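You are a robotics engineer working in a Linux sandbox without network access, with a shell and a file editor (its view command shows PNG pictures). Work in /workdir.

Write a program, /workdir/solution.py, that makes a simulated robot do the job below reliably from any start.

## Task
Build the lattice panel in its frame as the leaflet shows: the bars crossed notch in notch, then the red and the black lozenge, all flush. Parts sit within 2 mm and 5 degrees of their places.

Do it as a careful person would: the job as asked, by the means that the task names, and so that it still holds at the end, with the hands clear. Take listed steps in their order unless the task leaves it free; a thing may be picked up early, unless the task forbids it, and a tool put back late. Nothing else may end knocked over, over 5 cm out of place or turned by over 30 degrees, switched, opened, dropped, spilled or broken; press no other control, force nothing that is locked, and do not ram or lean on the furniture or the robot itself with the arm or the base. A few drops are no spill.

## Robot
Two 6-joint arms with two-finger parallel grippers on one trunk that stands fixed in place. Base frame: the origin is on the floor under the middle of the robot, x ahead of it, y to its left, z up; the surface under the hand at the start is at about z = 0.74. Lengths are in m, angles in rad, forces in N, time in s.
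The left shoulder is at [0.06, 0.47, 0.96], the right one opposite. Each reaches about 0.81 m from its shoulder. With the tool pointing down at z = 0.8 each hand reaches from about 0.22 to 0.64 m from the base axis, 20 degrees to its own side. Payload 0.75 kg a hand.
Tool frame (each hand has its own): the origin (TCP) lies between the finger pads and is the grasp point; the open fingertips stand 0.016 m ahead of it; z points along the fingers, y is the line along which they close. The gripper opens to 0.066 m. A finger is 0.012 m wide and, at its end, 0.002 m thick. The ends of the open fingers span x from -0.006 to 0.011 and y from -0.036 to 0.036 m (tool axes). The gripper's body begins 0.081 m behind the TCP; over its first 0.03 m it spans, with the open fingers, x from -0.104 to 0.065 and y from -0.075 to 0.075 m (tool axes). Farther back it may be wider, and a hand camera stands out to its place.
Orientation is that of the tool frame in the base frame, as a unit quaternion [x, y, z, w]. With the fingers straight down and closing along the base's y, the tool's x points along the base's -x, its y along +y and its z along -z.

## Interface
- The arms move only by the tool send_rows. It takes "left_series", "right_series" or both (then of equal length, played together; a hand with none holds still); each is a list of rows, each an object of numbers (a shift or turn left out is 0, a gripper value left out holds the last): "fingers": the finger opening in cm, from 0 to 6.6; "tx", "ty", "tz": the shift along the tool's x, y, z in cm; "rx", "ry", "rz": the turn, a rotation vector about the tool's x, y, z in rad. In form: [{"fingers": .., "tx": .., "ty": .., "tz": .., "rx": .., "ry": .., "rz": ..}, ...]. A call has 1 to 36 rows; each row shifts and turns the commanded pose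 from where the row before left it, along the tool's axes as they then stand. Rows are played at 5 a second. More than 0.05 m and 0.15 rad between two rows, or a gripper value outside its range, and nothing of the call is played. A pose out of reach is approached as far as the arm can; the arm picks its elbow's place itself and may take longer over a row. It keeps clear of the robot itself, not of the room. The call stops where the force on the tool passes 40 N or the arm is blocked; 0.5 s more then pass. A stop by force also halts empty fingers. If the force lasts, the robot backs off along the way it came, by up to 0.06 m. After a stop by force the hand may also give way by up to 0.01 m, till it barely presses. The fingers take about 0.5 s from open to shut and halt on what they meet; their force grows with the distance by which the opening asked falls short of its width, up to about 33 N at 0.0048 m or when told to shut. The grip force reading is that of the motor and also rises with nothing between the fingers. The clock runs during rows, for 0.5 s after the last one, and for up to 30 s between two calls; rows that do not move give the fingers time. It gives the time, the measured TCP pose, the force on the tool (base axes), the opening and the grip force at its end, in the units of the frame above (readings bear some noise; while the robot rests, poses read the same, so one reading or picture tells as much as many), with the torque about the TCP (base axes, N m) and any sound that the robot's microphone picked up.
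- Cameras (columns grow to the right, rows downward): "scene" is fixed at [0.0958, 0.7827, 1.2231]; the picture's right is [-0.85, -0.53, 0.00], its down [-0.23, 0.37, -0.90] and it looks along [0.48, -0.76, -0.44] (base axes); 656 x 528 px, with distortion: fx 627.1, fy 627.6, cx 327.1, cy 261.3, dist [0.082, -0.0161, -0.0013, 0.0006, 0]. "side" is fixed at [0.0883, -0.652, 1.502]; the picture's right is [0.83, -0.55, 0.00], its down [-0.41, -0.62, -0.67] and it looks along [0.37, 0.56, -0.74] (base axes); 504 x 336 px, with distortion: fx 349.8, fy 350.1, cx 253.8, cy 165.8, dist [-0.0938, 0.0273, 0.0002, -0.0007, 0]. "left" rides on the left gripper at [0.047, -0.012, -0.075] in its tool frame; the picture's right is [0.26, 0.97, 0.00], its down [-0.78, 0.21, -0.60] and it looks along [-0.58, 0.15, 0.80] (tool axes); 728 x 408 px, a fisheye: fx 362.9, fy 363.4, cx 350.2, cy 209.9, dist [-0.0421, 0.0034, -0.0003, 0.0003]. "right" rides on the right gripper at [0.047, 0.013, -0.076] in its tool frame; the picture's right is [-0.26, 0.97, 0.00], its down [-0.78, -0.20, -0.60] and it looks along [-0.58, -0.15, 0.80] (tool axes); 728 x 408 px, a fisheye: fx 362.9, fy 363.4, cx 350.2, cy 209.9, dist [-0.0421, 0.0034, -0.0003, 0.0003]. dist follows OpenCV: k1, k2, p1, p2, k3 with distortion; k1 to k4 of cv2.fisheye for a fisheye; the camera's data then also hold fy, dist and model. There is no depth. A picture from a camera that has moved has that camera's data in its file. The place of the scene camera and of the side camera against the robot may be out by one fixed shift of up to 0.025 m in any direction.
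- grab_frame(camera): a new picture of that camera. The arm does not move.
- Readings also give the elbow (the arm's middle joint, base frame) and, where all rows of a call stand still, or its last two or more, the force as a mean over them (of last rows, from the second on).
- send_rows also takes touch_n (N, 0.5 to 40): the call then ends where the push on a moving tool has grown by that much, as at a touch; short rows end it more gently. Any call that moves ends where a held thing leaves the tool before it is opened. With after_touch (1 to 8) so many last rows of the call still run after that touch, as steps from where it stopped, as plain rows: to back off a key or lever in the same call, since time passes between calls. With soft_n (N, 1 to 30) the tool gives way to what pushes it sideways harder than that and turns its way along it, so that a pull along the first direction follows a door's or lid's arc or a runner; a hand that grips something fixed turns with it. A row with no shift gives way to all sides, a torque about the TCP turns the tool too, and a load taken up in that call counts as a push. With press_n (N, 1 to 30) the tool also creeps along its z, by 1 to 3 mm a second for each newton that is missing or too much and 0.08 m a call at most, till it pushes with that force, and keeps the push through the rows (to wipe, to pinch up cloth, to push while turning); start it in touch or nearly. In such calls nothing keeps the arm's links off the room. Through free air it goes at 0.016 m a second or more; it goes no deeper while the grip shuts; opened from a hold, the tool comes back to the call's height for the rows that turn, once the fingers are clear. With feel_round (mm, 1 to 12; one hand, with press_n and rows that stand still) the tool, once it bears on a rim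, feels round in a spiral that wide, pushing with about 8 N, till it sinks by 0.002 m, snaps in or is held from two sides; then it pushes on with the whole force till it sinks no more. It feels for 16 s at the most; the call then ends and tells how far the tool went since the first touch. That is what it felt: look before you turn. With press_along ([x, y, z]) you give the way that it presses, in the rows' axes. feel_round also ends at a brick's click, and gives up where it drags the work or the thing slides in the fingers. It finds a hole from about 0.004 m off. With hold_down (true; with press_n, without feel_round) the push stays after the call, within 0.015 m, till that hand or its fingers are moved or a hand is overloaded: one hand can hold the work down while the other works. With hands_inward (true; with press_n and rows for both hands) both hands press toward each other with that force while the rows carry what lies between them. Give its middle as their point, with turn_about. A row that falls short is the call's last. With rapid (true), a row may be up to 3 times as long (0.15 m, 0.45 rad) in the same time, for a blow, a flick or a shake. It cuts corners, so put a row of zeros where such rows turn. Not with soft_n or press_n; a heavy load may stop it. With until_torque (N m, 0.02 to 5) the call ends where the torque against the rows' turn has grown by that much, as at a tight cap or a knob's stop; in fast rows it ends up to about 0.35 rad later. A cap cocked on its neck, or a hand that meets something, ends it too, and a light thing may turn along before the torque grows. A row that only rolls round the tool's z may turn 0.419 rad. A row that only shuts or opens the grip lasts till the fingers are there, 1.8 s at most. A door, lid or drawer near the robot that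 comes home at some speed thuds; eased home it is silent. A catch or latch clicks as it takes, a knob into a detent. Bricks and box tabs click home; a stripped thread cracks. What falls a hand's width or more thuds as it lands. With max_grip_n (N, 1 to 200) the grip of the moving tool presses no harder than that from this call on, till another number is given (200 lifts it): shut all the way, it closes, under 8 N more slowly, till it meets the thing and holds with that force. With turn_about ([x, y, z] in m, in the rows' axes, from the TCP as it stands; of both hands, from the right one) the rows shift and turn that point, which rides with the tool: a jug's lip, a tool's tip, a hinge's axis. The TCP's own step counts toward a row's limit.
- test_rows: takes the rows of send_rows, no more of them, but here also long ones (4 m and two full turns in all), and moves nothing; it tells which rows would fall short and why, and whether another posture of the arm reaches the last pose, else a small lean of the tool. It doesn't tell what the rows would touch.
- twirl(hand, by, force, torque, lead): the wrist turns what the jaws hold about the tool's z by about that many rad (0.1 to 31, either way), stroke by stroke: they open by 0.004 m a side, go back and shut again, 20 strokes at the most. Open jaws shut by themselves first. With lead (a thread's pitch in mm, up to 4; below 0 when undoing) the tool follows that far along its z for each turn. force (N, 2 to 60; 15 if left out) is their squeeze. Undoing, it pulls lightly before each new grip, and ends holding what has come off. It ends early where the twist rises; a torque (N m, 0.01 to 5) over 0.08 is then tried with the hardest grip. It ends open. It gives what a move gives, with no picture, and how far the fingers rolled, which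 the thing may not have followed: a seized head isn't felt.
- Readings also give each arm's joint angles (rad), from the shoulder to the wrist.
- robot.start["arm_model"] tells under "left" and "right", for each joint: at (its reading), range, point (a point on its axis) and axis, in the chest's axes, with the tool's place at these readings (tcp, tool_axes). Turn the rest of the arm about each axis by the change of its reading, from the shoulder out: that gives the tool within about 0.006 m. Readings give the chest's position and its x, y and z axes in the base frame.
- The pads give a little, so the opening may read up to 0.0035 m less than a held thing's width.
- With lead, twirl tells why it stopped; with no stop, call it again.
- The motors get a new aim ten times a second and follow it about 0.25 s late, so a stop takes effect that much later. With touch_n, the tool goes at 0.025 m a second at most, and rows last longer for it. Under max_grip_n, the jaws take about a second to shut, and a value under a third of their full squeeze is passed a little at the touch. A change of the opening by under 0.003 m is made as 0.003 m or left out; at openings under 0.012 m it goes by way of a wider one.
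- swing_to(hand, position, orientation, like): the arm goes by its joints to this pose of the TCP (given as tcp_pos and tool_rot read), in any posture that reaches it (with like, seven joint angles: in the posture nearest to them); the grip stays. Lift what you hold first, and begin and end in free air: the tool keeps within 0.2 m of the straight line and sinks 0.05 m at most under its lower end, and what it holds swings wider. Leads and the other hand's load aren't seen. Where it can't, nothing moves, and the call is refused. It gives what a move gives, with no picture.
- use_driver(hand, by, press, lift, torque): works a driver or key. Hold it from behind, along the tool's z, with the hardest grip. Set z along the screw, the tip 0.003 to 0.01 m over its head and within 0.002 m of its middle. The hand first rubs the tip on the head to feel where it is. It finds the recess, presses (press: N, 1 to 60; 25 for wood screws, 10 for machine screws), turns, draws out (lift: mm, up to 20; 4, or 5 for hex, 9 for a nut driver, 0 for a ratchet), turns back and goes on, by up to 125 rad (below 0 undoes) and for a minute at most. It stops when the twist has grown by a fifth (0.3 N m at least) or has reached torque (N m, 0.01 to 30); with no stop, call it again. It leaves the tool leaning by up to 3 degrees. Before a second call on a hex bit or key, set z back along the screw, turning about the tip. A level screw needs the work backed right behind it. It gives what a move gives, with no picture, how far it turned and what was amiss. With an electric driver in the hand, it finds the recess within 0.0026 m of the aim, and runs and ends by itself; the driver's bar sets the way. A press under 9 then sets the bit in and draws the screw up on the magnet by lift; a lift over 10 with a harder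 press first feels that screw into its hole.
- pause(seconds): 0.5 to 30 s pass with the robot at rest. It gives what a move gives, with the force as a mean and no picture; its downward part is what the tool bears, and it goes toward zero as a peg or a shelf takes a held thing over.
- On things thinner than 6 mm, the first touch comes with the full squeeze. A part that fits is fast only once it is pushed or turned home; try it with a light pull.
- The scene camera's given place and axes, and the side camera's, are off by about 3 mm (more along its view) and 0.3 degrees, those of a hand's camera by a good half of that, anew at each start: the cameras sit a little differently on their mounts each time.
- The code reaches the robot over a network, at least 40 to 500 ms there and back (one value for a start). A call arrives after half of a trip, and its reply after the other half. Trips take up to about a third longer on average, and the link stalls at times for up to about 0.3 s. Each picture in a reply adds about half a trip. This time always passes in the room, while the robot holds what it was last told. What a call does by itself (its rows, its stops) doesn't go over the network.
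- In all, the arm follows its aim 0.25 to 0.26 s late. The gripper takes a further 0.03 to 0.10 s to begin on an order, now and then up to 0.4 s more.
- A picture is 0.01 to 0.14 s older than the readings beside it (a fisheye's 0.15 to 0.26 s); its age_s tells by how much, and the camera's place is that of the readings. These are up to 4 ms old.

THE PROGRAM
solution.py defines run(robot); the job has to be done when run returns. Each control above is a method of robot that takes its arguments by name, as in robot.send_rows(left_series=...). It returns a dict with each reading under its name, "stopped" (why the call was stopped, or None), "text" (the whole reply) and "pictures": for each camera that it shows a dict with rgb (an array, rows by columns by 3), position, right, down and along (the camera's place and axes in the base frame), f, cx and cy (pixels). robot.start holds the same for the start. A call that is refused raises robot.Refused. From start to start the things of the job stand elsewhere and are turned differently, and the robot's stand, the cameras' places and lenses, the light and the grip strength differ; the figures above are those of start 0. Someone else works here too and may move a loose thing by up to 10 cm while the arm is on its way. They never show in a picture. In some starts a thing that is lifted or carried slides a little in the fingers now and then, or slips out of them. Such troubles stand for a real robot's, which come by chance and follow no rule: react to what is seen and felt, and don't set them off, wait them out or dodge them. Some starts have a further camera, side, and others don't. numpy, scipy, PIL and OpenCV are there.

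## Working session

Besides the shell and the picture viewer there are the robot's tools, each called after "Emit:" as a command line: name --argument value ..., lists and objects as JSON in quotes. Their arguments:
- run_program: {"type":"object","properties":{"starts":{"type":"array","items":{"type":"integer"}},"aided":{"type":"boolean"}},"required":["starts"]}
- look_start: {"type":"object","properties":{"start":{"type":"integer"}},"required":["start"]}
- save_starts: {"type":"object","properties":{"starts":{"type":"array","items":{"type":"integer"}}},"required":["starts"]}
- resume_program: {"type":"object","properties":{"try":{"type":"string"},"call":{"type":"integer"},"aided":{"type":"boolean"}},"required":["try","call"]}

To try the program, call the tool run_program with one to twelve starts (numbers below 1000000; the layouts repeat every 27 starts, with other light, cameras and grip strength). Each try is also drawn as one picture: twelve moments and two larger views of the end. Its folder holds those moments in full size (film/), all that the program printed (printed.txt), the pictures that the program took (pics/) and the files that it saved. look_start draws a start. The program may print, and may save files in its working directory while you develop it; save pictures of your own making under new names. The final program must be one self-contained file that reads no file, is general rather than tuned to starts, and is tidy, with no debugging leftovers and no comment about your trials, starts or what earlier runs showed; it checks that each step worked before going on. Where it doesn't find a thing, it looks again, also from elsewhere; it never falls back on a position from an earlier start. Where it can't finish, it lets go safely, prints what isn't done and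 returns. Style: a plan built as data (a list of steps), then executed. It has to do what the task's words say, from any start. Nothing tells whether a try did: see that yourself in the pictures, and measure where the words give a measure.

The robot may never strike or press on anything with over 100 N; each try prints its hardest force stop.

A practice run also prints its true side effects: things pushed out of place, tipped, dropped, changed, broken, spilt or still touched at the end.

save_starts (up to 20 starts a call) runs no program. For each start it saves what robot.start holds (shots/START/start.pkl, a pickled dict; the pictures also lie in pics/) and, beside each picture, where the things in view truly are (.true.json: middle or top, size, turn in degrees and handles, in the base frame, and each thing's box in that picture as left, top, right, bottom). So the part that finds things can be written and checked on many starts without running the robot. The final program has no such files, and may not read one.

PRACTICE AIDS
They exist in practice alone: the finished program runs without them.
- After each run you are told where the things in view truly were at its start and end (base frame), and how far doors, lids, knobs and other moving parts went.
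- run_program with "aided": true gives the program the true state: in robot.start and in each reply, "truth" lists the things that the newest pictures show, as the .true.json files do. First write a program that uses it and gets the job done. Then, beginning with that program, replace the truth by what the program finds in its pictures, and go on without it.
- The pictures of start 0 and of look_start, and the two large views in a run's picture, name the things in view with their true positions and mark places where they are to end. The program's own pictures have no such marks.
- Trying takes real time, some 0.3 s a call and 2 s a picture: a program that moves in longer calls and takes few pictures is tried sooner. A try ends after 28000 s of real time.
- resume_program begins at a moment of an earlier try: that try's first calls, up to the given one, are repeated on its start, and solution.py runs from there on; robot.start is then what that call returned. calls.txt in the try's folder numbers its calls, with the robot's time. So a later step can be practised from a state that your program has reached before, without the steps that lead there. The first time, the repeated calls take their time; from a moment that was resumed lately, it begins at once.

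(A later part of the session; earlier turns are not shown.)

```bash
cd /workdir && cat src/d_scene.py src/e_bench.py
```

```text
# ---------------------------------------------------------------- parts, slots and obstacles

HALF_TURNS = np.array([np.eye(4), spin(Z, np.pi)])
FIXTURE_TOP, SLOT_FLOOR = TABLE + 10 * MM, TABLE + 6 * MM
LEAFLET_SLOPE = 65 * DEG
SHOWS_TABLE, PLAINLY_TABLE = 0.4, 0.66


@dataclass(eq=False)
class Part:
    """A bar or a slat. Its place has z up; roll counts its quarter turns about its length (2: notches down)."""
    kind: str
    place: np.ndarray
    roll: int = 0
    traced: bool = False    # it went astray, and close looks from several sides have found it

    def __post_init__(self):
        self.roll %= 4 if self.kind == "bar" else 2

    @property
    def shape(self):
        return SHAPES[self.kind]

    @property
    def pose(self):
        return self.place @ spin(X, self.roll * np.pi / 2)

    @pose.setter
    def pose(self, value):
        self.place = value @ spin(X, -self.roll * np.pi / 2)

    @property
    def flat(self):
        return self.roll % 2 == 1

    @property
    def size(self):
        return self.shape.size[[0, 2, 1] if self.flat else [0, 1, 2]]

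    @property
    def outline(self):
        """Points along its four long edges, in the axes of its place."""
        return np.array(list(itertools.product(np.linspace(-1, 1, 9), (-1, 1), (-1, 1)))) * self.size / 2

    def at(self, place):
        return Part(self.kind, place, self.roll)

    def moved(self, by):
        return self.at(by @ self.place)

    def turned(self):
        """The same part, with its place's x the other way."""
        return Part(self.kind, self.place @ HALF_TURNS[1], -self.roll)


def slat_slots(kind, cells):
    return [Part(kind, level(x * PITCH / 2, y * PITCH / 2, -10.5 * MM, -45 * DEG * np.sign(x * y))) for x, y in cells]


SLOTS = ([Part("bar", level(k * PITCH, 0, -10 * MM, 90 * DEG)) for k in (1, 0, -1)]
         + [Part("bar", level(0, k * PITCH, -10 * MM, 0), 2) for k in (-1, 0, 1)]
         + slat_slots("red", [(1, 1), (-1, -1), (1, -1), (-1, 1)])
         + slat_slots("black", [(3, 1), (1, 3), (-1, -3), (-3, -1), (3, -1), (1, -3), (-1, 3), (-3, 1)]))


def blocks_of(things):
    """The blocks of (shape, pose) pairs, as planes in the base frame."""
    out = [np.zeros((0, 8, 4))]
    for shape, place in things:
        normals = shape.blocks[..., :3] @ place[:3, :3].T
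        out.append(np.dstack([normals, shape.blocks[..., 3] + normals @ place[:3, 3]]))
    return np.concatenate(out)


@functools.lru_cache
def frame_with(bars):
    """The shape of the frame with bars in these slots."""
    shape = copy.copy(SHAPES["frame"])
    edges = [slot.shape.edges[::2] @ slot.pose[:3, :3].T + np.outer((1, 0, 0, 0), slot.pose[:3, 3]) for slot in bars]
    shape.edges = np.concatenate([shape.edges] + edges)
    shape.blocks = np.concatenate([shape.blocks, blocks_of([(slot.shape, slot.pose) for slot in bars])])
    return shape


def distance_to(blocks, points):
    """How far each point lies outside the nearest block; negative inside one."""
    out = np.full(points.shape[:-1], np.inf)
    for planes in blocks:
        out = np.minimum(out, (points @ planes[:, :3].T - planes[:, 3]).max(-1))
    return out


def upright_block(points, top):
    """The smallest box round these points of the table."""
    corners = cv2.boxPoints(cv2.minAreaRect((points / MM).astype(np.float32))).astype(float) * MM
    return planes_of((corners[cv2.convexHull(corners.astype(np.float32), returnPoints=False)[:, 0]], TABLE - 1, top))


def leaflet_block(points):
    """A wedge round the leaflet, given its footprint: the face that leans back, and two flanks."""
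    hull = cv2.convexHull((points / MM).astype(np.float32))
    corners = cv2.approxPolyDP(hull, 8, True)[:, 0].astype(float) * MM
    a, b = max(zip(corners, np.roll(corners, -1, 0)), key=lambda e: min(e[0][1] - e[1][1], 0.25) * 10 - e[0][0] - e[1][0])
    facing = unit(np.cross(np.r_[b - a, 0], Z))
    normals = [facing * np.sin(LEAFLET_SLOPE) + Z * np.cos(LEAFLET_SLOPE), turn(-Z * 60 * DEG) @ facing, turn(Z * 60 * DEG) @ facing]
    return np.array([np.r_[n, n @ np.r_[p, TABLE]] for n, p in zip(normals, (a, a, b))])


def areas(ground, mask):
    """The connected stretches of a map as sets of points, largest first, without threads and slivers."""
    count, labels = cv2.connectedComponents(cv2.morphologyEx(mask.astype(np.uint8), cv2.MORPH_OPEN, np.ones((5, 5), np.uint8)))
    found = sorted((ground.points[labels == k] for k in range(1, count)), key=len, reverse=True)
    return [area for area in found if min(cv2.minAreaRect(area.astype(np.float32))[1]) > 22 * MM]


def stands_on_fixture(ground, bare, place, length):
    """Whether something covers the table on both sides of a part, as the rack and the board do."""
    along = np.arange(-length / 2, length / 2, CELL)[:, None] * X
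    sides = [lookup(bare, ground.cells(carry(place, along + side * 17 * MM * Y))) for side in (1, -1)]
    return (np.maximum(*sides) < SHOWS_TABLE).sum() * CELL > min(0.4 * length, 30 * MM)


def find_fixtures(ground, bare, table, things):
    """Blocks for what covers the table besides the known things: the low fixtures, and the leaflet."""
    points = ground.at_height(TABLE + 5 * MM)
    unexplained = (distance_to(table, points) < -15 * MM) & (distance_to(things, points) > 6 * MM)
    far = areas(ground, unexplained & (bare < PLAINLY_TABLE) & (points[..., 0] > 0.6))
    leaflet = [leaflet_block(area) for area in far if area[:, 0].max() > 0.88 and np.ptp(area[:, 1]) > 0.3][:1]
    low = areas(ground, unexplained & (bare < SHOWS_TABLE) & (distance_to(leaflet, points) > 10 * MM))
    return np.reshape([upright_block(area, FIXTURE_TOP) for area in low], (-1, 8, 4)), np.reshape(leaflet, (-1, 3, 4))


def showing(views, part, count):
    """The nearest views that show most of a part."""
    views = [v for v in views if lookup(v.clear, v.pixels(carry(part.place, part.outline * 0.8))).mean() > 0.6]
    return sorted(views, key=lambda v: norm(v.eye - part.place[:3, 3]))[:count]


def level_guesses(kind, rough, floor):
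    """The ways a part can lie level on this floor. Only one that stands on edge goes into a fixture's slot."""
    guesses = [Part(kind, rough, roll) for roll in range(4 if kind == "bar" else 2)]
    return [part.at(level(*rough[:2, 3], (FIXTURE_TOP if part.flat and floor == SLOT_FLOOR else floor) + part.size[2] / 2, yaw_of(rough)))
            for part in guesses]


def recognise(views, guesses, scenery=(), shift=(4, 3, 0.5), tilt=(0.3, 0.2)):
    """The score and the part that the views bear out best, near one of the guesses; each of them has another roll."""
    options = {}
    for guess in guesses:
        part = guess.at(guess.place)
        doubt = spread(part.place, shift, (*tilt, 1 if part.kind == "bar" else 3))
        part.pose, score = search(views, part.shape, part.pose, doubt, scenery)
        options[part.roll] = score, part
    note("options", scores=[o[0] for o in options.values()])  # dbg
    on_fixture = lambda part: abs(part.place[2, 3] - part.size[2] / 2 - FIXTURE_TOP) < 2 * MM
    score, part = max(options.values(), key=lambda option: option[0] - option[1].flat * (0.1 if on_fixture(option[1]) else 0.03))
    if 0 in options and 2 in options and not part.flat:
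        up, down = (notch_contrast(views, options[roll][1].pose) for roll in (0, 2))
        score, part = options[0 if up > 1.4 * down else 2]
    return score, part


def relief(ground, blocks, margin):
    """The height of the highest block within the margin of each spot."""
    heights = np.full(ground.points.shape[:2], TABLE, np.float32)
    for planes in blocks:
        top = planes[planes[:, 2].argmax()]
        near = distance_to([planes[np.abs(planes[:, 2]) < 0.7]], ground.at_height(PANEL)) < margin
        heights = np.maximum(heights, near * ((top[3] - ground.points @ top[:2]) / top[2]).astype(np.float32))
    return heights


def resting_places(ground, heights, part, middles, yaw):
    """The places in which a part comes to rest on this relief, with its middle over these spots."""
    along = np.linspace(-0.5, 0.5, 1 + int(part.size[0] / (7 * MM)))
    places = np.repeat(spin(Z, yaw)[None], len(middles), 0)
    places[:, :2, 3] = middles
    under = lookup(heights, ground.cells(carry(places, np.outer(along, X * part.size[0]))))
    rises = np.arange(-30, 31, 2.5) * MM
    lowest = (under[:, None] - np.outer(rises, along)).max(2)
    best = (lowest + 0.01 * np.abs(rises)).argmin(1)
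    places = places @ np.array([spin(Y, -np.arctan(rise / part.size[0])) for rise in rises])[best]
    places[:, 2, 3] = lowest[np.arange(len(best)), best] + part.size[2] / 2 / places[:, 2, 2]
    return places


# ---------------------------------------------------------------- the bench as the robot knows it

SIDE = {"left": 1, "right": -1}
TABLE_VIEWS = [(0.28, 0.40, 1.06, 0, -5), (0.43, 0.42, 1.06, 0, 0), (0.56, 0.40, 1.04, 0, 15),
               (0.50, 0.14, 1.05, 0, 10), (0.40, 0.10, 1.06, 0, 0), (0.27, 0.12, 1.06, 0, -5)]
FRAME_VIEWS = [(-0.14, 0.02, 0.94, 45, 0), (-0.10, 0.03, 0.97, 0, 15), (-0.10, 0.10, 0.93, -45, 0), (-0.05, 0.16, 0.97, -90, 0)]
LEAST_MATCH = {"bar": 0.66, "red": 0.5, "black": 0.5}
CARRYING_HEIGHT = PANEL + 28 * MM
SWING = 0.18    # how far a held part may swing down in the fingers without harm, in rad

BODY = np.array([(x, y, z) for x in (-104, -20, 65) for y in (-75, 0, 75) for z in (-81, -111)]
                + list(itertools.product((-135, 75), (-80, 0, 80), (-135, -200)))) * MM
TRUNK_FRONT, TRUNK_TOP = 0.168, 0.93
FRAME_SLAB, FRAME_FLOOR = (Shape("frame", (264, 264, 24), [slab], [slab], 20)
                           for slab in (box(-132, 132, -132, 132, -24, top) for top in (0, -20)))


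def finger_points(opening):
    """Points on both fingers in the tool's axes: across their outer faces and along their inner edges."""
    front, back = np.array([(8.3, 0.2), (-1.5, -0.36)])
    sections = [(front + (back - front) * t, (1.8, 0.435)) for t in (0, 0.25, 0.5, 0.75, 1)] + [(front, (0, 0.1)), (back, (0, 0.1))]
    points = np.array([(x[0] + x[1] * d, y[0] + y[1] * d, 15.5 - d) for x, y in sections for d in (0, 3, 6, 9, 12, 16, 20, 26, 34)])
    points = points * MM + Y * opening / 2
    return np.concatenate([points, points * (1, -1, 1)])


def clear_of_trunk(points):
    """How far each point lies ahead of the trunk or over it."""
    return np.maximum(points[..., 0] - TRUNK_FRONT, points[..., 2] - TRUNK_TOP)


def resting_pose(hand):
    return hand_pose((0.25, 0.42 * SIDE[hand], 1.06))


class Bench:
    def __init__(self, arms):
        self.arms = arms
        self.frame = self.home = None
        self.surveys = 0
        self.filled, self.loose = [], []
        self.astray = []    # parts that are not where they were, with their last known places
        self.misses = []    # tool poses in which a grip failed
        self.table = np.zeros((0, 8, 4))
        self.fixtures, self.leaflet = np.zeros((0, 8, 4)), np.zeros((0, 3, 4))

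    def panel(self):
        """The frame and the parts in it, as (shape, pose) pairs."""
        return [(SHAPES["frame"], self.frame)] + [(slot.shape, self.frame @ slot.pose) for slot in self.filled]

    def others(self, part=None):
        return [(other.shape, other.pose) for other in self.loose if other is not part]

    def obstacles(self, part=None):
        return np.concatenate([blocks_of(self.panel() + self.others(part)), self.fixtures])

    def room(self, points, part=None):
        """How far points just over the table are from its edge and from all that is on it."""
        blocks = np.concatenate([blocks_of([(FRAME_SLAB, self.frame)] + self.others(part)), self.fixtures])
        return np.min([distance_to(blocks, points), distance_to(self.leaflet, points), -distance_to(self.table, points)], 0)

    def lacking(self, kind):
        """How many parts of a kind are neither in the frame, nor in a hand, nor known to lie about."""
        known = self.filled + self.loose + [arm.held for arm in self.arms.values() if arm.held]
        return sum(slot.kind == kind for slot in SLOTS) - sum(part.kind == kind for part in known)

    def floor_under(self, part):
        """What an upright part stands on in this place: the frame, a slot of the rack or the board, or the table."""
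        foot = part.place[:3, 3] * (1, 1, 0) + (TABLE + 1 * MM) * Z
        if distance_to(blocks_of([(FRAME_SLAB, self.frame)]), foot) < 0:
            return PANEL
        return SLOT_FLOOR if distance_to(self.fixtures, foot) < -4 * MM else TABLE

    # ------------------------------------------------------------ getting about

    def cleared(self, arm, tool):
        """The pose, lifted and drawn back until the hand and its load pass over the work, by the leaflet and the trunk."""
        points = carry(tool, np.concatenate([BODY, finger_points(OPEN)]))
        if arm.held:
            load = carry(arm.held.place, arm.held.outline)
            points = np.concatenate([points, carry(tool, load) - SWING * norm(load - TIP)[:, None] * Z])
        lift = max(0.0, CARRYING_HEIGHT - points[:, 2].min())
        body = carry(tool, BODY) + Z * lift
        back = (body[body[:, 2] < TRUNK_TOP + 8 * MM, 0] - TRUNK_FRONT - 4 * MM).min(initial=0.0)
        for planes in self.leaflet:
            depth = planes[:, 3] + 12 * MM - (points + Z * lift) @ planes[:, :3].T
            back += max(0.0, (depth / -planes[:, 0]).min(1).max())
        return within_reach(arm.hand, pose((-back, 0, lift)) @ tool)

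    def travel(self, arm, target, fingers=None, alone=True):
        """Takes the hand up, across and down to the target, with the other arm out of the way."""
        for other in self.arms.values():
            if alone and other is not arm and norm(gap(other.tool, resting_pose(other.hand))[:3]) > 0.04:
                self.travel(other, resting_pose(other.hand), alone=False)
        start, target = arm.tool, within_reach(arm.hand, target)
        up, over = self.cleared(arm, start), self.cleared(arm, target)
        legs = [arm.route(a, b) if norm(gap(a, b)) > 3 * MM else [] for a, b in ((start, up), (up, over), (over, target))]
        path = legs[0] + [self.cleared(arm, m) for m in legs[1]] + legs[2]
        arm.follow(path[:-1] + [target], None if arm.held else fingers, True)
        if norm(gap(arm.tool, target)[:3]) > 0.025:
            raise Trouble(f"the {arm.hand} arm did not get through")

    def take_views(self, arm, spots, origin=(0, 0)):
        views, side = [], SIDE[arm.hand]
        for x, y, z, yaw, lean in spots:
            target = hand_pose((origin[0] + x, origin[1] + y * side, z), yaw * side * DEG, lean * DEG)
            self.travel(arm, self.cleared(arm, target), OPEN)
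            views.append(arm.look())
        return views

    # ------------------------------------------------------------ finding things

    def take_stock(self, views):
        """Finds the loose parts, the table's edges and whatever else stands on it."""
        ground = Ground(0.16, 0.96, -0.72, 0.76)
        bare = ground.bare(views)
        self.table = upright_block(areas(ground, bare > SHOWS_TABLE)[0], TABLE + 1)[None]
        self.loose = [part for part in self.loose if part.traced]
        on_table = [(FRAME_SLAB, self.frame)] + self.others()
        for kind in ("bar", "red", "black"):
            for rough in self.candidates(views, kind):
                near = showing(views, Part(kind, rough), 4)
                if near:
                    mounted = stands_on_fixture(ground, bare, rough, SHAPES[kind].size[0])
                    floor = PANEL if self.floor_under(Part(kind, rough)) == PANEL else SLOT_FLOOR if mounted else TABLE
                    part = recognise(near, level_guesses(kind, rough, floor))[1]
                    self.loose.append(part)
                    on_table += [] if mounted else [(part.shape, part.pose)]
        self.fixtures, self.leaflet = find_fixtures(ground, bare, self.table, blocks_of(on_table))
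        note("stock", loose=[vars(p).copy() for p in self.loose], fixtures=self.fixtures, leaflet=self.leaflet, table=self.table, frame=self.frame)  # dbg

    def candidates(self, views, kind):
        """The likeliest places of the parts of a kind that are lacking; last come those where one was looked for in vain."""
        known = [part.place for part in self.loose + [slot.moved(self.frame) for slot in self.filled] if part.kind == kind]
        apart = lambda place, others: all(norm(gap(place, other)[:2]) > 15 * MM for other in others)
        height, step = (TABLE + 24 * MM, 2) if kind == "bar" else (TABLE + 12 * MM, 6)
        found = Ground(0.2, 0.87, -0.7, 0.7).matches(views, SHAPES[kind], height, np.arange(0, 180, step) * DEG, 14)
        found = [place for score, place in found if score > LEAST_MATCH[kind] and place[0, 3] < 0.825
                 and distance_to(self.table, place[:3, 3]) < 0 and apart(place, known)]
        return sorted(found, key=lambda place: not apart(place, [part.place for part in self.astray]))[:self.lacking(kind)]

    def stray_guesses(self, views, lost, radius, count=5):
        """The ways of lying within the radius that best explain what the views show besides the known things."""
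        ground = Ground.around(lost.place, 1.5 * radius + lost.size[0] / 2)
        blocks = blocks_of(self.panel() + self.others() + [(FRAME_FLOOR, self.frame)])
        yaw_step, along_step = (1.5 * DEG, 9 * MM) if lost.kind == "bar" else (5 * DEG, 4.5 * MM)
        offsets = np.array(list(itertools.product(np.arange(-radius, radius, along_step), np.arange(-radius, radius, 2.5 * MM))))
        offsets, guesses = offsets[norm(offsets) < radius], []
        for part in (Part(lost.kind, lost.place, roll) for roll in (0, 1)):
            heights, options = relief(ground, blocks, part.size[1] / 4), []
            with_fixtures = np.maximum(heights, relief(ground, self.fixtures, 0))
            for yaw in np.arange(0, np.pi, yaw_step):
                middles = lost.place[:2, 3] + offsets @ turn(-Z * yaw)[:2, :2]
                low, high = (resting_places(ground, under, part, middles, yaw) for under in (heights, with_fixtures))
                places = np.concatenate([low, high[high[:, 2, 3] > low[:, 2, 3] + 2 * MM]])
                poses = places @ part.at(np.eye(4)).pose
                scores = sum(rough_scores(view, part.shape, poses) for view in views)
                options += [(scores[k], places[k]) for k in np.argsort(-scores)[:3]]
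            places = []
            for _, place in sorted(options, key=lambda option: -option[0]):
                if all(norm(gap(place, other) * (1, 1, 1, 0, 0, part.size[0] / 2)) > 6 * MM for other in places):
                    places.append(place)
            guesses += [part.at(place) for place in places[:count]]
        return guesses
```

```bash
cd /workdir && cat src/f_routes.py src/c_arm.py
```

```text
# ---------------------------------------------------------------- choosing grips and routes
# Every choice has a cost: about 1 is a little awkward, and infinite cannot be done.

LEANS = np.arange(-25, 46, 5) * DEG
RELAY_COST, HANDOVER_COST, SLIDE_COST = 2.5, 8.0, 30.0
RELEASE = 15 * MM

# Where the fingertips go: mm from the middle, mm under the top, cost. Deep and central grips hold best.
BAR_GRIPS = [(-12, 16, 0), (12, 16, 0.1), (-17, 16, 0.3), (17, 16, 0.4), (-23, 16, 1), (23, 16, 1.1), (-29, 15, 1.8),
             (-20, 11, 2.5), (-44, 14, 4)]
SLAT_GRIPS = [(-1, 14.5, 0), (-1, 12, 0.4), (4, 12, 0.6), (-6, 12, 0.7), (-1, 9.5, 1.3), (-4, 7, 2.5), (-14, 9, 3)]


def grip_pose(offset, height, lean):
    """The tool's pose in a part's place, with the fingertips at this offset and height."""
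    return hand_pose((offset, 0, height), 0, lean) @ pose(-TIP)


def grips(part):
    """Tool poses in a part's place and their costs: a row for each point to hold it by, a column for each lean."""
    if part.flat:
        points = [(-29, 7, 0)] if part.kind == "bar" else [(-18, 6, 0)]
        lean_costs = np.where((LEANS > 0) & (LEANS < 32 * DEG), np.abs(LEANS - 15 * DEG) * 3, np.inf)
    else:
        points = BAR_GRIPS if part.kind == "bar" else SLAT_GRIPS
        lean_costs = np.maximum(LEANS / (35 * DEG), -LEANS / (22 * DEG)) ** 2 + 1.5 * ramp(LEANS, 35 * DEG, 45 * DEG)
    poses = [[grip_pose(offset * MM, part.size[2] / 2 - depth * MM, lean) for lean in LEANS] for offset, depth, _ in points]
    return np.array(poses), np.array(points)[:, 2:] + lean_costs


def hand_costs(bench, arm, tools, spare=1.0):
    """The arm's effort at these poses, as far as the gripper's body stays clear of the work, the leaflet and the trunk."""
    cost = arm.effort(tools, spare)
    reached = np.isfinite(cost)
    body = carry(tools[reached], BODY)
    room = np.min([body[..., 2] - PANEL, distance_to(bench.leaflet, body), clear_of_trunk(body)], 0).min(-1)
    cost[reached] += np.where(room > (4 + 6 * spare) * MM, 0, np.inf)
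    return cost


def crowding(blocks, points):
    """The cost of sets of points coming close to the blocks."""
    middle = points.reshape(-1, 3).mean(0)
    reach = norm(points - middle).max() + 5 * MM
    nearest = distance_to([b for b in blocks if distance_to([b], middle) < reach], points).min(-1)
    return np.where(nearest > -2 * MM, 6 * ramp(nearest, 2.5 * MM, -2 * MM) ** 2, np.inf)


def ways_to_take(bench, arm, part):
    """Cost, tool pose and opening for each grip, either way round.

    A slat that is hard to reach may be met askew: the closing fingers then turn and tip it into line.
    """
    poses, base = grips(part)
    floor = bench.floor_under(part)
    obstacles = list(bench.obstacles(part))
    if part.kind == "bar" and not part.flat and floor == SLOT_FLOOR:     # the rack is open between its combs
        obstacles = list(blocks_of(bench.panel() + bench.others(part)))
    if not part.flat:
        obstacles.append(np.array([np.r_[Z, floor]]))
    best, tools, openings = np.full((2,) + base.shape, np.inf), np.zeros((2,) + poses.shape), np.zeros((2,) + base.shape)
    options = [(0, 0, 10 if floor == PANEL else 15, 0), (0, 0, 7, 0.8)]
    if part.kind != "bar" and not part.flat and floor == TABLE:
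        options += [(twist, tip, 15 + abs(twist) * 0.55, 2 + (twist / 28) ** 2 + (tip / 14) ** 2)
                    for tip in (0, 14, -14, 27, -27) for twist in (0, 15, -15, 30, -30, 45, -45) if twist or tip]
    for twist, tip, play, extra in options:
        if extra > best.min() + 1:
            continue
        skew = spin(Z, twist * DEG) @ spin(X, tip * DEG)
        askew = skew @ poses
        askew[..., :3, 3] += (carry(poses, [TIP]) - carry(askew, [TIP]))[..., 0, :]
        candidates = (part.place @ HALF_TURNS)[:, None, None] @ askew
        opening = part.size[1] + play * MM
        cost = base + extra + hand_costs(bench, arm, candidates)
        for miss in bench.misses:
            cost += 4 * ramp(norm(carry(candidates, [TIP, -0.05 * Z]) - carry(miss, [TIP, -0.05 * Z])).max(-1), 12 * MM, 4 * MM)
        better = cost < best
        if better.any():
            cost[better] += crowding(obstacles, carry(candidates[better], finger_points(opening)))
            if twist:
                cost += min(6, crowding(obstacles, carry(raised(part.place @ spin(Z, twist * DEG), 3 * MM), part.outline)))
            better = cost < best
            best[better], tools[better], openings[better] = cost[better], candidates[better], opening
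    return best, tools, openings


def seat_crowding(slot, poses):
    """These tool poses on a part, as they lie in the frame either way round, and what they cost there."""
    around = [(SHAPES["frame"], np.eye(4))] + [(other.shape, other.pose) for other in SLOTS[:min(6, SLOTS.index(slot))]]
    local = (slot.place @ HALF_TURNS).reshape((2,) + (1,) * (poses.ndim - 2) + (4, 4)) @ poses
    steep = 8 * ramp(-poses[..., 2, 2], np.cos(36 * DEG), np.cos(44 * DEG))
    return local, steep + crowding(blocks_of(around), carry(local, finger_points(RELEASE - 4 * MM)))


def seat_costs(bench, arm, slot, poses, spare=1.0):
    local, cost = seat_crowding(slot, poses)
    return cost + hand_costs(bench, arm, bench.frame @ local, spare)


def held_seat_costs(bench, arm, slot):
    """The cost of putting the held part into the slot, either way round."""
    return seat_costs(bench, arm, slot, inverse(arm.held.place)[None], 0.25)[:, 0]


def free_spots(bench, part, avoid=()):
    """Level places on the table where a part can stand with room for the fingers, and their costs."""
    xs, ys = np.meshgrid(np.arange(0.25, 0.7, 0.016), np.arange(-0.56, 0.6, 0.02))
    middles = np.c_[xs.ravel(), ys.ravel(), np.full(xs.size, TABLE + 3 * MM)]
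    room = bench.room(middles, part)
    places = np.array([spin(Z, yaw) for yaw in np.arange(0, 180, 15) * DEG])[None].repeat((room > 21 * MM).sum(), 0)
    places[..., :3, 3] = middles[room > 21 * MM, None]
    axis = carry(places, np.linspace(-0.5, 0.5, 9)[:, None] * X * part.size[0])
    least = np.minimum(bench.room(axis, part), distance_to(avoid, axis)).min(-1)
    places[..., 2, 3] = TABLE + part.size[2] / 2
    cost = ramp(least, 30 * MM, 12 * MM) + 1.5 * ramp(-distance_to(bench.table, axis).max(-1), 50 * MM, 12 * MM)
    return places[least > 12 * MM], cost[least > 12 * MM]


def rail_spots(bench, part):
    """Places on the frame's rails where a part can stand for a moment, and their costs."""
    play = FRAME_OUT - part.size[0] / 2
    places = np.array([bench.frame @ spin(Z, k * np.pi / 2) @ level(121 * MM, along * play, part.size[2] / 2, 90 * DEG)
                       for k in range(4) for along in np.linspace(-0.9, 0.9, 9)])
    room = distance_to(blocks_of(bench.others(part)), carry(places, part.outline)).min(-1)
    cost = 1.5 + 1.5 * ramp(-distance_to(bench.table, places[:, :3, 3]), 50 * MM, 12 * MM)
    return places[room > 12 * MM], cost[room > 12 * MM]


def spot_costs(bench, arm, spots, poses):
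    """The cost of each of these tool poses at each spot, either way round: an array of 2 by spots by poses."""
    places = spots @ HALF_TURNS[:, None]
    return np.stack([hand_costs(bench, arm, places @ grip) for grip in poses], -1)


class Relay:
    """The spots where a part may be stood on its way to a slot, and the cost of going on from each."""

    def __init__(self, bench, slot):
        poses, base = grips(slot)
        self.spots, self.onward = (np.concatenate(both) for both in zip(free_spots(bench, slot), rail_spots(bench, slot)))
        self.direct = {hand: seat_costs(bench, arm, slot, poses).min(0) for hand, arm in bench.arms.items()}
        self.at_spots = {hand: spot_costs(bench, arm, self.spots, poses[0]).min(0) for hand, arm in bench.arms.items()}
        self.onward += RELAY_COST + np.min([(self.at_spots[h] + (base + self.direct[h]).min(0)).min(1) for h in HANDS], 0)

    def finish(self, hand):
        """For each grip of this hand, the least cost of getting the part into the slot."""
        return np.minimum(self.direct[hand], (self.at_spots[hand] + self.onward[:, None]).min(0, initial=np.inf))


@dataclass
class Take:
    cost: float
    arm: Arm
    part: Part
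    grip: np.ndarray = None     # the tool's pose in the part's place; None where the part has to be slid clear first
    opening: float = 0.0


def roll_after_handover(giver, roll):
    return (roll - SIDE[giver.hand]) % 4


def best_take(bench, part, roll, finish):
    """The cheapest way to take a part that is to end with this roll, given each hand's further costs by grip."""
    takes = []
    for hand, arm in bench.arms.items():
        cost, tools, openings = ways_to_take(bench, arm, part)
        if part.flat:
            ends = np.array([roll_after_handover(arm, way.roll) for way in (part, part.turned())])
            cost += np.where((ends == roll) | (part.kind != "bar"), HANDOVER_COST, np.inf)[:, None, None]
            if bench.floor_under(part) == TABLE:
                takes.append(Take(SLIDE_COST + touching_pose(bench, arm, part)[0], arm, part))
        else:
            cost += finish(hand) if part.roll == roll else np.inf
        at = np.unravel_index(cost.argmin(), cost.shape)
        takes.append(Take(cost[at], arm, part, inverse(part.place) @ tools[at], openings[at]))
    return min(takes, key=lambda take: take.cost)


def touching_pose(bench, arm, part, offset=0.0):
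    """The cost and the tool's pose for resting the shut fingertips on top of a part."""
    top = carry(part.place, (offset, 0, part.size[2] / 2))
    options = list(itertools.product(np.arange(-90, 91, 15) * DEG, np.arange(0, 51, 10) * DEG))
    tools = np.array([hand_pose(top, yaw, lean) @ pose(-TIP) for yaw, lean in options])
    tools[:, 2, 3] += top[2] - carry(tools, finger_points(0))[..., 2].min(1)
    cost = hand_costs(bench, arm, tools) + np.array(options)[:, 1] * 2 + 0.3 * np.abs(tools[:, :3, 0] @ part.place[:3, 0])
    cost += crowding(blocks_of(bench.others(part)), carry(tools, finger_points(0)))
    return cost.min(), tools[cost.argmin()]


def best_slide(bench, arm, part, tool):
    """The shift over the table, under this arm's fingertips, after which a flat part is best to grip."""
    outline = carry(part.place, part.outline * (1, 1, 0))
    least_room = min(bench.room(outline, part).min() - 1 * MM, 3 * MM)
    without = copy.copy(bench)
    without.loose, options = [other for other in bench.loose if other is not part], []
    for length, angle in itertools.product((20, 40, 65, 90), np.arange(0, 360, 20) * DEG):
        shift = turn(Z * angle) @ X * length * MM
        room = bench.room(outline + np.linspace(0.1, 1, 10)[:, None, None] * shift, part).min(1)
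        if room.min() > least_room and np.isfinite(hand_costs(bench, arm, (pose(shift) @ tool)[None], 0.5)[0]):
            grip = min(ways_to_take(without, taker, part.moved(pose(0.8 * shift)))[0].min() for taker in bench.arms.values())
            distance = norm(part.place[:3, 3] + shift - SHOULDER[arm.hand])
            options.append((min(grip, 10) + 10 * norm(shift) + 20 * distance + 3 * ramp(room[-1], 25 * MM, 0), shift))
    if not options:
        raise Trouble("a flat part is hemmed in")
    return min(options, key=lambda option: option[0])[1]


def side_views(bench, part, distance):
    """The ways to see a part from the side, at a slant, best first: cost, arm, tool pose and line of sight."""
    middle, sight, options = part.place[:3, 3], turn(-Y * 22 * DEG) @ Z, []
    for arm in bench.arms.values():
        eye = arm.model.mount[:3, 3]
        standoff = pose(-eye - (distance + 0.35 * part.size[0]) * sight)
        tools = np.array([bench.cleared(arm, hand_pose(middle, yaw * DEG, lean * DEG) @ standoff)
                          for yaw in range(-90, 91, 15) for lean in (-15, 0, 15, 30)])
        rays = unit(middle - carry(tools, [eye])[:, 0])
        off_centre = np.arccos((rays * (tools[:, :3, :3] @ sight)).sum(1).clip(-1, 1))
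        cost = (arm.effort(tools) + (off_centre / (10 * DEG)) ** 2 + 3 * (unit(rays[:, :2]) @ part.place[:2, 0]) ** 2
                + 2 * np.abs(np.arccos(-rays[:, 2]) - 42 * DEG) + 0.3 * norm(arm.model.joints(tools) - arm.q)
                + 3 * norm(tools[:, :3, 3] - arm.tool[:3, 3]) + 10 * bool(arm.held))
        options += zip(cost, itertools.repeat(arm), tools, rays)
    return sorted(options, key=lambda option: option[0])


# ---------------------------------------------------------------- where the frame can go

FRAME_RIM = np.concatenate([carry(spin(Z, k * np.pi / 2), [(FRAME_OUT, y, -20 * MM) for y in np.linspace(-1, 1, 45) * FRAME_OUT])
                            for k in range(4)])
RAIL_GRIPS = np.array([spin(Z, k * np.pi / 2) @ level(122 * MM, along * PITCH / 2, 0, 90 * DEG) @ half @ grip_pose(0, -10 * MM, lean * DEG)
                       for k in range(4) for along in (-3, -1, 1, 3) for half in HALF_TURNS for lean in (-15, 0, 15, 30)])
RAIL_OPENING = 32 * MM


def swept_block(bench, shift):
    corners = carry(bench.frame, FRAME_RIM)[:, :2]
    return upright_block(np.concatenate([corners, corners + shift[:2]]), PANEL)


def in_the_way(bench, shift):
    """The loose parts that the frame would meet on this shift."""
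    steps = np.linspace(0, 1, 2 + int(norm(shift) / 0.02))[1:, None, None] * shift
    back, slab = inverse(bench.frame), FRAME_SLAB.blocks
    room = lambda points: distance_to(slab, carry(back, points) * (1, 1, 0) - 10 * MM * Z).min()
    outlines = [(part, carry(part.place, part.outline)) for part in bench.loose]
    return [part for part, points in outlines if room(points) < -3 * MM or room(points - steps) < min(9 * MM, room(points) - 1 * MM)]


def can_shift(bench, shift):
    """Whether the frame stays on the table and clear of the fixtures on this shift."""
    rim = carry(bench.frame, FRAME_RIM)
    room = lambda points: np.minimum(distance_to(bench.fixtures, points), distance_to(bench.leaflet, points)).min()
    path = rim + np.linspace(0, 1, 2 + int(norm(shift) / 0.02))[1:, None, None] * shift
    return distance_to(bench.table, rim + shift).max() < 35 * MM and room(path) > min(10 * MM, room(rim) - 2 * MM)


def rail_grip(bench, shift):
    """The cost, the arm and its grip on a rail for shifting the frame. A pull in line with its middle is best."""
    tools = bench.frame @ RAIL_GRIPS
    arm_of_force = tools[:, :3, 3] + tools[:, :3, :3] @ TIP - bench.frame[:3, 3]
    cost = (np.cross(arm_of_force, unit(shift))[:, 2] / 0.045) ** 2 + (arm_of_force @ shift < 0) + (1 + tools[:, 2, 2]) * 5
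    beside = finger_points(RAIL_OPENING)
    blocks = np.concatenate([blocks_of(bench.panel()[1:] + bench.others()), bench.fixtures])
    cost += crowding(blocks, carry(tools, beside)) + crowding(bench.fixtures, carry(pose(shift) @ tools, beside))
    totals = [(cost + hand_costs(bench, arm, tools) + hand_costs(bench, arm, pose(shift) @ tools), arm) for arm in bench.arms.values()]
    total, arm = min(totals, key=lambda option: option[0].min())
    return total.min(), arm, RAIL_GRIPS[total.argmin()]


def best_shift(bench, slots):
    """The shift of the frame, maybe none, that best brings these slots within reach; the first one has to be."""
    shifts = [np.array([x, y, 0]) * MM for x in range(-200, 31, 10) for y in range(-120, 121, 10) if np.hypot(x, y) > 15]
    shifts = np.array([np.zeros(3)] + [shift for shift in shifts if can_shift(bench, shift)])
    frames = np.array([pose(shift) @ bench.frame for shift in shifts])
    totals = np.where(norm(shifts) > 0, 10 + 50 * norm(shifts), 0)
    for slot in slots:
        poses, base = grips(slot)
        local, cost = seat_crowding(slot, poses)
        usable = np.isfinite(cost + base)
        tools = frames[:, None] @ local[usable]
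        costs = [2 * (hand_costs(bench, arm, tools) + (cost + base)[usable]).min(1)
                 + RELAY_COST * (hand == ("right" if slot.kind == "bar" else "left")) * (2 if slot.kind == "bar" else 0.4)
                 for hand, arm in bench.arms.items()]
        totals += np.minimum(np.min(costs, 0), 1000 if slot is slots[0] else 25)
    best, least = shifts[0], totals[0]
    for k in np.argsort(totals):
        if totals[k] < least:
            total = totals[k] + sum(RELAY_COST * (4 if p.kind == "bar" or p.flat else 1) for p in in_the_way(bench, shifts[k]))
            total += rail_grip(bench, shifts[k])[0] if total < least else 0
            if total < least:
                best, least = shifts[k], total
    note("shift", shift=best, cost=least, unshifted=totals[0])  # dbg
    return best

# ---------------------------------------------------------------- moving the arms

JOINT_RANGE = np.array([[-3.03, -1.7, 0.38, -3.0, 0.1, -3.03], [3.03, 1.222, 3.05, 3.0, 2.18, 3.03]])
JOINT_MARGIN = np.array([0.05, 0.035, 0.05, 0.1, 0.04, 0.11])
REACH, FULL_REACH = 0.5945, 0.6025
STIFFNESS = np.array([43, 265, 227, 10.5, 37, 10.4])    # of the joints, in N m / rad
OPEN = 66 * MM
TIP = np.array([3.4, 0, 15.5]) * MM


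class Trouble(Exception):
    """A step did not go as it should; the robot looks again and has another go."""


def within_reach(hand, tool, reach=REACH):
    """The pose itself, or the nearest one towards the shoulder that the wrist gets to."""
    w = wrist_of(hand, tool)
    level_reach = np.sqrt(reach ** 2 - w[2] ** 2)
    return pose(np.r_[w[:2] * min(0, level_reach / norm(w[:2]) - 1), 0]) @ tool


def between(a, b, count):
    step = gap(b, a)
    return [nudged(a, step * k / count) for k in range(1, count + 1)]


class Arm:
    """One arm. Its joints sag and stick, so every command leads the wanted angle by that much."""

    def __init__(self, robot, hand):
        self.robot, self.hand = robot, hand
        self.take(robot.start)
        self.aim = read_pose(robot.start, hand)
        self.given_mount = inverse(self.aim) @ camera_pose(robot.start["pictures"][hand])
        self.model = ArmModel(hand, self.given_mount)
        self.lead_error = np.zeros((2, 6))
        self.held = None    # the Part in the fingers, with its place in the tool's axes

    def take(self, reading):
        self.q = joints(self.hand, read_pose(reading, self.hand))
        self.opening = reading[self.hand + "_grip_width"]
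        self.stopped = reading["stopped"] or ("out of reach" if "out of reach" in reading["text"] else None)

    @property
    def tool(self):
        return self.model.tool(self.q)

    def effort(self, tools, spare=1.0):
        """How awkward each of these tool poses is for the arm; infinite where it is out of reach.

        Plans keep the whole margin to the arm's limits to spare, so that carrying them out may use some of it.
        """
        q, stretch = self.model.joints(tools), norm(wrist_of(self.hand, tools))
        low, high = JOINT_RANGE + np.outer((spare, -spare), JOINT_MARGIN)
        within = (stretch < FULL_REACH - spare * (FULL_REACH - REACH)) & ((q > low) & (q < high)).all(-1)
        cost = (ramp(stretch, REACH - 0.025, REACH) ** 2 + 0.4 * ramp(q[..., 1], 1.12, 1.19) ** 2
                + 2 * ramp(q[..., 4], 0.6, 0.14) ** 2 + ramp(np.abs(q[..., 3]), 1.0, 2.5) + (q[..., 5] / 3) ** 4
                + 0.4 * ramp(tools[..., 1, 1], 0.3, -1))
        return np.where(within, cost, np.inf)

    def look(self):
        picture = self.robot.grab_frame(camera=self.hand)["pictures"][self.hand]
        view = View(self.hand, picture, self.opening, self.given_mount).calibrate(self.model)
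        self.q = view.q
        return view

    def leads(self, q):
        """The command's lead on each joint while its angle falls, and while it rises."""
        upper, fore = np.sin(q[1] + ELBOW_BEND), np.sin(q[1] + q[2])
        middle = np.array([0, -1 - 17 * upper - 9 * fore, -6.5, 0, 0, 0])
        half = np.array([2.4, 11.5 + 7.5 * upper - 3 * fore, 6, 2.2, 3.5, 2.5])
        return np.array([middle - half, middle + half]) * 1e-3 + self.lead_error

    def jump(self, target):
        """Swings by the joints to a pose, which also sets the commanded pose anew."""
        q = self.model.joints(target)
        self.aim = forward(self.hand, q + self.leads(q).mean(0))
        self.take(self.robot.swing_to(hand=self.hand, position=self.aim[:3, 3].tolist(),
                                      orientation=Rotation.from_matrix(self.aim[:3, :3]).as_quat().tolist()))

    def rows_to(self, q):
        """The rows that take the command on to these joint angles, rounded so that the robot plays them exactly."""
        aim = forward(self.hand, q)
        change, rows = gap(aim, self.aim), []
        for stage in between(self.aim, aim, 1 + int(max(norm(change[:3]) / 0.048, norm(change[3:]) / 0.143))):
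            step = inverse(self.aim) @ stage
            shift, rotation = (step[:3, 3] * 100).round(2), rotvec(step[:3, :3]).round(3)
            self.aim = self.aim @ pose(shift / 100, turn(rotation))
            rows.append(dict(zip(("tx", "ty", "tz", "rx", "ry", "rz"), np.r_[shift, rotation].tolist())))
        return rows

    def follow(self, path, fingers=None, free=False):
        """Runs through true tool poses, one a row. In free air, it learns the leads from where it ends."""
        first = q = self.q
        lead = joints(self.hand, self.aim) - q
        rows = []
        for target in path:
            wanted = self.model.joints(within_reach(self.hand, target, FULL_REACH)).clip(*JOINT_RANGE)
            lead = np.clip(lead + 12 * (wanted - q), *self.leads(wanted))
            before, q = q, wanted
            rows += self.rows_to(q + lead)
        self.send(rows + [{}], fingers)
        if free:
            for j in np.flatnonzero((np.abs(self.q - first) > 3e-3) & (np.abs(q - before) > 1e-4) & (np.abs(q - self.q) < 0.015)):
                edge = int(q[j] > before[j])
                self.lead_error[edge, j] += 0.12 * (lead[j] + q[j] - self.q[j] - self.leads(q)[edge, j])
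        note("follow", hand=self.hand, first=first, before=before, wanted=q, lead=lead, got=self.q, edges=self.leads(q), free=free, n=len(rows), target=path[-1], tool=self.tool)  # dbg

    def send(self, rows, fingers=None):
        if fingers is not None:
            rows[0]["fingers"] = fingers * 100
        for k in range(0, len(rows), 36):
            self.take(self.robot.send_rows(**{self.hand + "_series": rows[k:k + 36]}))
            if self.stopped:
                self.aim = forward(self.hand, self.q)
                raise Trouble(f"the {self.hand} arm was stopped: {self.stopped}")

    def push(self, *forces):
        """Makes the fingertips push from where they are, with one force a row."""
        low, high = self.leads(self.q)
        tips = np.array([carry(forward(self.hand, self.q + step), TIP) for step in 1e-4 * np.eye(7, 6)])
        rows = []
        for force in forces:
            give = (tips[:6] - tips[6]) / 1e-4 @ force / STIFFNESS
            rows += self.rows_to(self.q + give + low + (high - low) * ramp(give, -2e-3, 2e-3))
        self.send(rows)

    def stir(self, down, sideways, first):
        """Bears down while a side force goes round from its first direction, so that a part finds its way."""
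        angles = np.arctan2(first[1], first[0]) + np.r_[0, np.linspace(0, 2 * np.pi, 9)]
        self.push(*[sideways * turn(Z * angle) @ X - down * Z for angle in angles], -down * Z)

    def set_fingers(self, opening):
        self.send([{}], opening)

    def glide(self, target, step=8 * MM, fingers=None, free=True):
        """A short straight move that slows down towards its end."""
        start = self.tool
        change = gap(target, start)
        count = 1 + int(1.5 * max(norm(change[:3]), norm(change[3:]) * 0.12) / step)
        self.follow([nudged(start, change * np.sin(np.pi / 2 * k / count)) for k in range(1, count + 1)], fingers, free)

    def route(self, start, target):
        """Poses from start to target: the wrist on a straight line, the hand turning as its joints allow."""
        qa, qb = self.model.joints(start), self.model.joints(target)
        span = max(norm(target[:3, 3] - start[:3, 3]) / 0.042, np.abs(qb - qa).max() / 0.14, norm(gap(target, start)[3:]) / 0.13)
        count = 2 + int(span * 1.15)
        pace = np.minimum(np.minimum(np.arange(count) + 0.7, np.arange(count)[::-1] + 0.3), 2)
        path = []
        for t in np.cumsum(pace) / pace.sum():
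            rotation = self.model.tool(qa + (qb - qa) * t)[:3, :3]
            path.append(within_reach(self.hand, pose(start[:3, 3] + (target[:3, 3] - start[:3, 3]) * t, rotation)))
        return path[:-1] + [target]
```

```bash
cd /workdir && cat dev/drops.py && cat dev/wrap.py && cat dev/ed.py && cat build.sh && cat src/a_geom.py
```

```text
# injected drops: the fingers let go somewhere along a carry
import os as _os
_rng=np.random.default_rng(int(abs(np.random.default_rng().normal())*1e6))
DROPS=[0];_send=Arm.send;_travel=Bench.travel;_work=work_in;ARMED=[0]
def _s(self,rows,fingers=None):
    if ARMED[0] and self.held is not None and holds(self) and len(rows)>2:
        ARMED[0]=0;DROPS[0]+=1;k=len(rows)-1 if _rng.random()<.3 else int(len(rows)*_rng.uniform(.2,1))
        _send(self,rows[:k]+[dict(rows[k],fingers=self.opening*100+.6)]+[{}]);_send(self,[{},{}],0);self.aim=forward(self.hand,self.q)
        note('dropped',kind=self.held.kind,place=self.tool@self.held.place)
        raise Trouble('injected drop')
    _send(self,rows,fingers)
Arm.send=_s
def _t(self,arm,*a,**k):
    if arm.held is not None and not arm.held.flat and LAST[0]!=len(self.filled) and _rng.random()<P_DROP[arm.held.kind]: ARMED[0]=1;LAST[0]=len(self.filled)
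    _travel(self,arm,*a,**k);ARMED[0]=0
LAST=[-1];P_DROP={'bar':.35,'red':.3,'black':.25}
Bench.travel=_t

NOTES=[];CALLS=[];BENCH=[]
_init=Bench.__init__
def _i(s,*a): _init(s,*a);BENCH.append(s)
Bench.__init__=_i
def enc(v):
    if isinstance(v,Part): return ('slot',SLOTS.index(v)) if v in SLOTS else ('part',v.kind,v.place,v.roll,v.traced)
    if isinstance(v,ArmModel): return ('model',dict(vars(v)))
    if isinstance(v,Arm): return ('arm',{k:enc(x) for k,x in vars(v).items() if k!='robot'})
    if isinstance(v,list): return [enc(x) for x in v]
    if isinstance(v,dict): return {k:enc(x) for k,x in v.items()}
    return v.copy() if isinstance(v,np.ndarray) else v
def dec(v,robot=None):
    if isinstance(v,tuple) and v and isinstance(v[0],str):
        if v[0]=='slot': return SLOTS[v[1]]
        if v[0]=='part': return Part(*v[1:])
        if v[0]=='model': return ArmModel(**v[1])
        if v[0]=='arm':
            a=Arm.__new__(Arm);a.__dict__.update(dec(v[1]));a.robot=robot;return a
    if isinstance(v,list): return [dec(x,robot) for x in v]
    if isinstance(v,dict): return {k:dec(x,robot) for k,x in v.items()}
    return v
def restore(state,robot):
    import base64,pickle
    b=Bench({});b.__dict__.update(dec(pickle.loads(base64.b64decode(state)),robot));return b
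def note(tag,**k):
    if BENCH and tag in('step','pick','insert','set_down','trouble','drag','stock','slide','trace'): k['state']=enc(vars(BENCH[-1]))
    NOTES.append(dict(tag=tag,call=len(CALLS),**k))
class Recorder:
    def __init__(s,robot): s.r=robot;s.start=robot.start;s.Refused=robot.Refused
    def __getattr__(s,name):
        def f(**k):
            try: out=getattr(s.r,name)(**k)
            except s.Refused as e:
                CALLS.append(dict(name=name,args=k,refused=str(e)));raise
            CALLS.append(dict(name=name,args=k,out={a:b for a,b in out.items() if a!='pictures'},pics={c:{a:b for a,b in p.items() if a!='rgb'} for c,p in (out.get('pictures') or {}).items()}))
            if len(CALLS)%100==0: dump(s)
            return out
        return f
def dump(s):
    import pickle
    pickle.dump(dict(start={a:b for a,b in s.start.items() if a!='pictures'},pics={c:{a:b for a,b in p.items() if a!='rgb'} for c,p in s.start['pictures'].items()},calls=CALLS,notes=NOTES),open('log.pkl','wb'))
_run=run
def run(robot):
    import time,traceback;t=time.time();r=Recorder(robot)
    try: _run(r)
    except Exception: print(traceback.format_exc()[-900:])
    dump(r);print('real %.0f cpu %.0f calls %d'%(time.time()-t,time.process_time(),len(CALLS)))
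def sub(f,a,b,c=1):
    f='/workdir/src/'+{'a':'a_geom','b':'b_vision','c':'c_arm','d':'d_scene','e':'e_bench','f':'f_routes','g':'g_skills','z':'z_main'}.get(f,f)+'.py'
    s=open(f).read();assert s.count(a)>=1,(f,a[:60]);assert c==0 or s.count(a)==1,('many',a[:60]);open(f,'w').write(s.replace(a,b))
def redef(f,name,text,indent=''):
    "replace a whole def (or class) by text"
    import re
    f='/workdir/src/'+{'a':'a_geom','b':'b_vision','c':'c_arm','d':'d_scene','e':'e_bench','f':'f_routes','g':'g_skills','z':'z_main'}.get(f,f)+'.py'
    L=open(f).read().split('\n');i=[k for k,l in enumerate(L) if re.match(indent+r'(def|class) '+name+r'\b',l)];assert len(i)==1,(name,i);i=i[0]
    j=i+1
    while j<len(L) and (not L[j].strip() or L[j].startswith(indent+' ')): j+=1
    while not L[j-1].strip(): j-=1
    if text.strip(): L[i:j]=text.strip('\n').split('\n')
    else:
        while j<len(L) and not L[j].strip(): j+=1
        L[i:j]=[]
    open(f,'w').write('\n'.join(L))
#!/bin/bash
# build.sh [main.py] : dev build;  build.sh final : tidy build
cd /workdir
if [ "$1" = final ]; then cat src/[a-z]_*.py | grep -v '# dbg$' > solution.py
elif [ -n "$1" ]; then cat src/[a-y]_*.py $1 dev/wrap.py > solution.py
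else cat src/[a-z]_*.py dev/wrap.py > solution.py; fi
python3 -c "compile(open('solution.py').read(),'s','exec')"; wc -l solution.py
"""Builds the lattice panel: six notched bars, then the red and the black lozenge.

Poses are 4 x 4 matrices in the base frame. A part's x runs along it, y through its
thickness and z up; the frame's origin is the middle of its top.
"""
import copy
import functools
import itertools
from dataclasses import dataclass, field

import cv2
import numpy as np
from scipy.spatial.transform import Rotation

MM, DEG = 1e-3, np.pi / 180
X, Y, Z = np.eye(3)
HANDS = ("left", "right")

TABLE = 0.740
PANEL = TABLE + 24 * MM
PITCH = 58 * MM
FRAME_OUT, FRAME_IN = 132 * MM, 112 * MM


# ---------------------------------------------------------------- geometry

def turn(vector):
    return cv2.Rodrigues(np.asarray(vector, float))[0]


def rotvec(matrix):
    return Rotation.from_matrix(matrix).as_rotvec()


def pose(position=(0, 0, 0), rotation=np.eye(3)):
    out = np.eye(4)
    out[:3, :3], out[:3, 3] = rotation, position
    return out


def level(x, y, z, yaw):
    return pose((x, y, z), turn(Z * yaw))


def spin(axis, angle):
    return pose(rotation=turn(axis * angle))


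def inverse(m):
    return pose(-m[:3, :3].T @ m[:3, 3], m[:3, :3].T)


def carry(m, points):
    """Points given in a pose's axes, in the outer ones. An array of poses gives a set of points for each."""
    shift = m[:3, 3] if m.ndim == 2 else m[..., None, :3, 3]
    return np.asarray(points) @ np.swapaxes(m[..., :3, :3], -1, -2) + shift


def nudged(m, step):
    """Shifts a pose by step[:3] and turns it about its own origin by step[3:] (base axes)."""
    return pose(m[:3, 3] + step[:3], turn(step[3:]) @ m[:3, :3])


def gap(a, b):
    """The step that nudges b into a."""
    return np.r_[a[:3, 3] - b[:3, 3], rotvec(a[:3, :3] @ b[:3, :3].T)]


def raised(m, height):
    return pose(Z * height) @ m


def yaw_of(m):
    return np.arctan2(m[1, 0], m[0, 0])


def wrap(angle, period=2 * np.pi):
    return (angle + period / 2) % period - period / 2


def norm(v):
    return np.linalg.norm(v, axis=-1)


def unit(v):
    return v / (norm(v)[..., None] + 1e-15)


def spread(m, shift, tilt, about=None):
    """Covariance of a step of m, given deviations along and about m's own axes."""
    axes = np.kron(np.eye(2), m[:3, :3])
    if about is not None:
        axes[:3, 3:] = np.cross(m[:3, :3].T, m[:3, 3] - about).T
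    sigma = np.r_[np.ones(3) * shift * MM, np.ones(3) * tilt * DEG]
    return axes * sigma ** 2 @ axes.T


# ---------------------------------------------------------------- kinematics

UPPER_ARM, ELBOW_BEND, FOREARM, HAND_LENGTH = 0.30585, 0.196, 0.300, 0.1998
SHOULDER = {"left": np.array([0.06, 0.47, 0.96]), "right": np.array([0.06, -0.47, 0.96])}
POINTING_DOWN = spin(Y, np.pi)


def forward(hand, q):
    waist = turn(Z * q[0])
    elbow = SHOULDER[hand] + waist @ turn(Y * (q[1] + ELBOW_BEND))[:, 2] * UPPER_ARM
    forearm = waist @ turn(Y * (q[1] + q[2]))
    tool = forearm @ turn(Z * q[3]) @ turn(Y * q[4]) @ turn(Z * q[5])
    return pose(elbow + forearm[:, 2] * FOREARM + tool[:, 2] * HAND_LENGTH, tool)


def wrist_of(hand, tool):
    return tool[..., :3, 3] - tool[..., :3, 2] * HAND_LENGTH - SHOULDER[hand]


def joints(hand, tool):
    """The joint angles for a tool pose, or for an array of them."""
    w = wrist_of(hand, tool)
    bend = np.arccos(np.clip((norm(w) ** 2 - UPPER_ARM ** 2 - FOREARM ** 2) / (2 * UPPER_ARM * FOREARM), -1, 1))
    waist = np.arctan2(w[..., 1], w[..., 0])
    lift = np.arctan2(norm(w[..., :2]), w[..., 2]) - np.arctan2(FOREARM * np.sin(bend), UPPER_ARM + FOREARM * np.cos(bend))
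    (cw, sw), (cf, sf) = ((np.cos(angle)[..., None], np.sin(angle)[..., None]) for angle in (waist, lift + bend))
    x, y, z = (tool[..., k, :3] for k in range(3))
    outward, across = cw * x + sw * y, cw * y - sw * x
    under, along = cf * outward - sf * z, sf * outward + cf * z
    return np.stack([waist, lift - ELBOW_BEND, bend + ELBOW_BEND, np.arctan2(across[..., 2], under[..., 2]),
                     np.arccos(np.clip(along[..., 2], -1, 1)), np.arctan2(along[..., 1], -along[..., 0])], -1)


def hand_pose(position, yaw=0.0, lean=0.0, side=0.0):
    """Fingers down and the camera behind them; lean points them ahead, side to the left."""
    return level(*position, yaw) @ spin(X, side) @ spin(Y, -lean) @ POINTING_DOWN


def read_pose(reading, hand):
    return pose(reading[hand + "_tcp_pos"], Rotation.from_quat(reading[hand + "_tool_rot"]).as_matrix())
```

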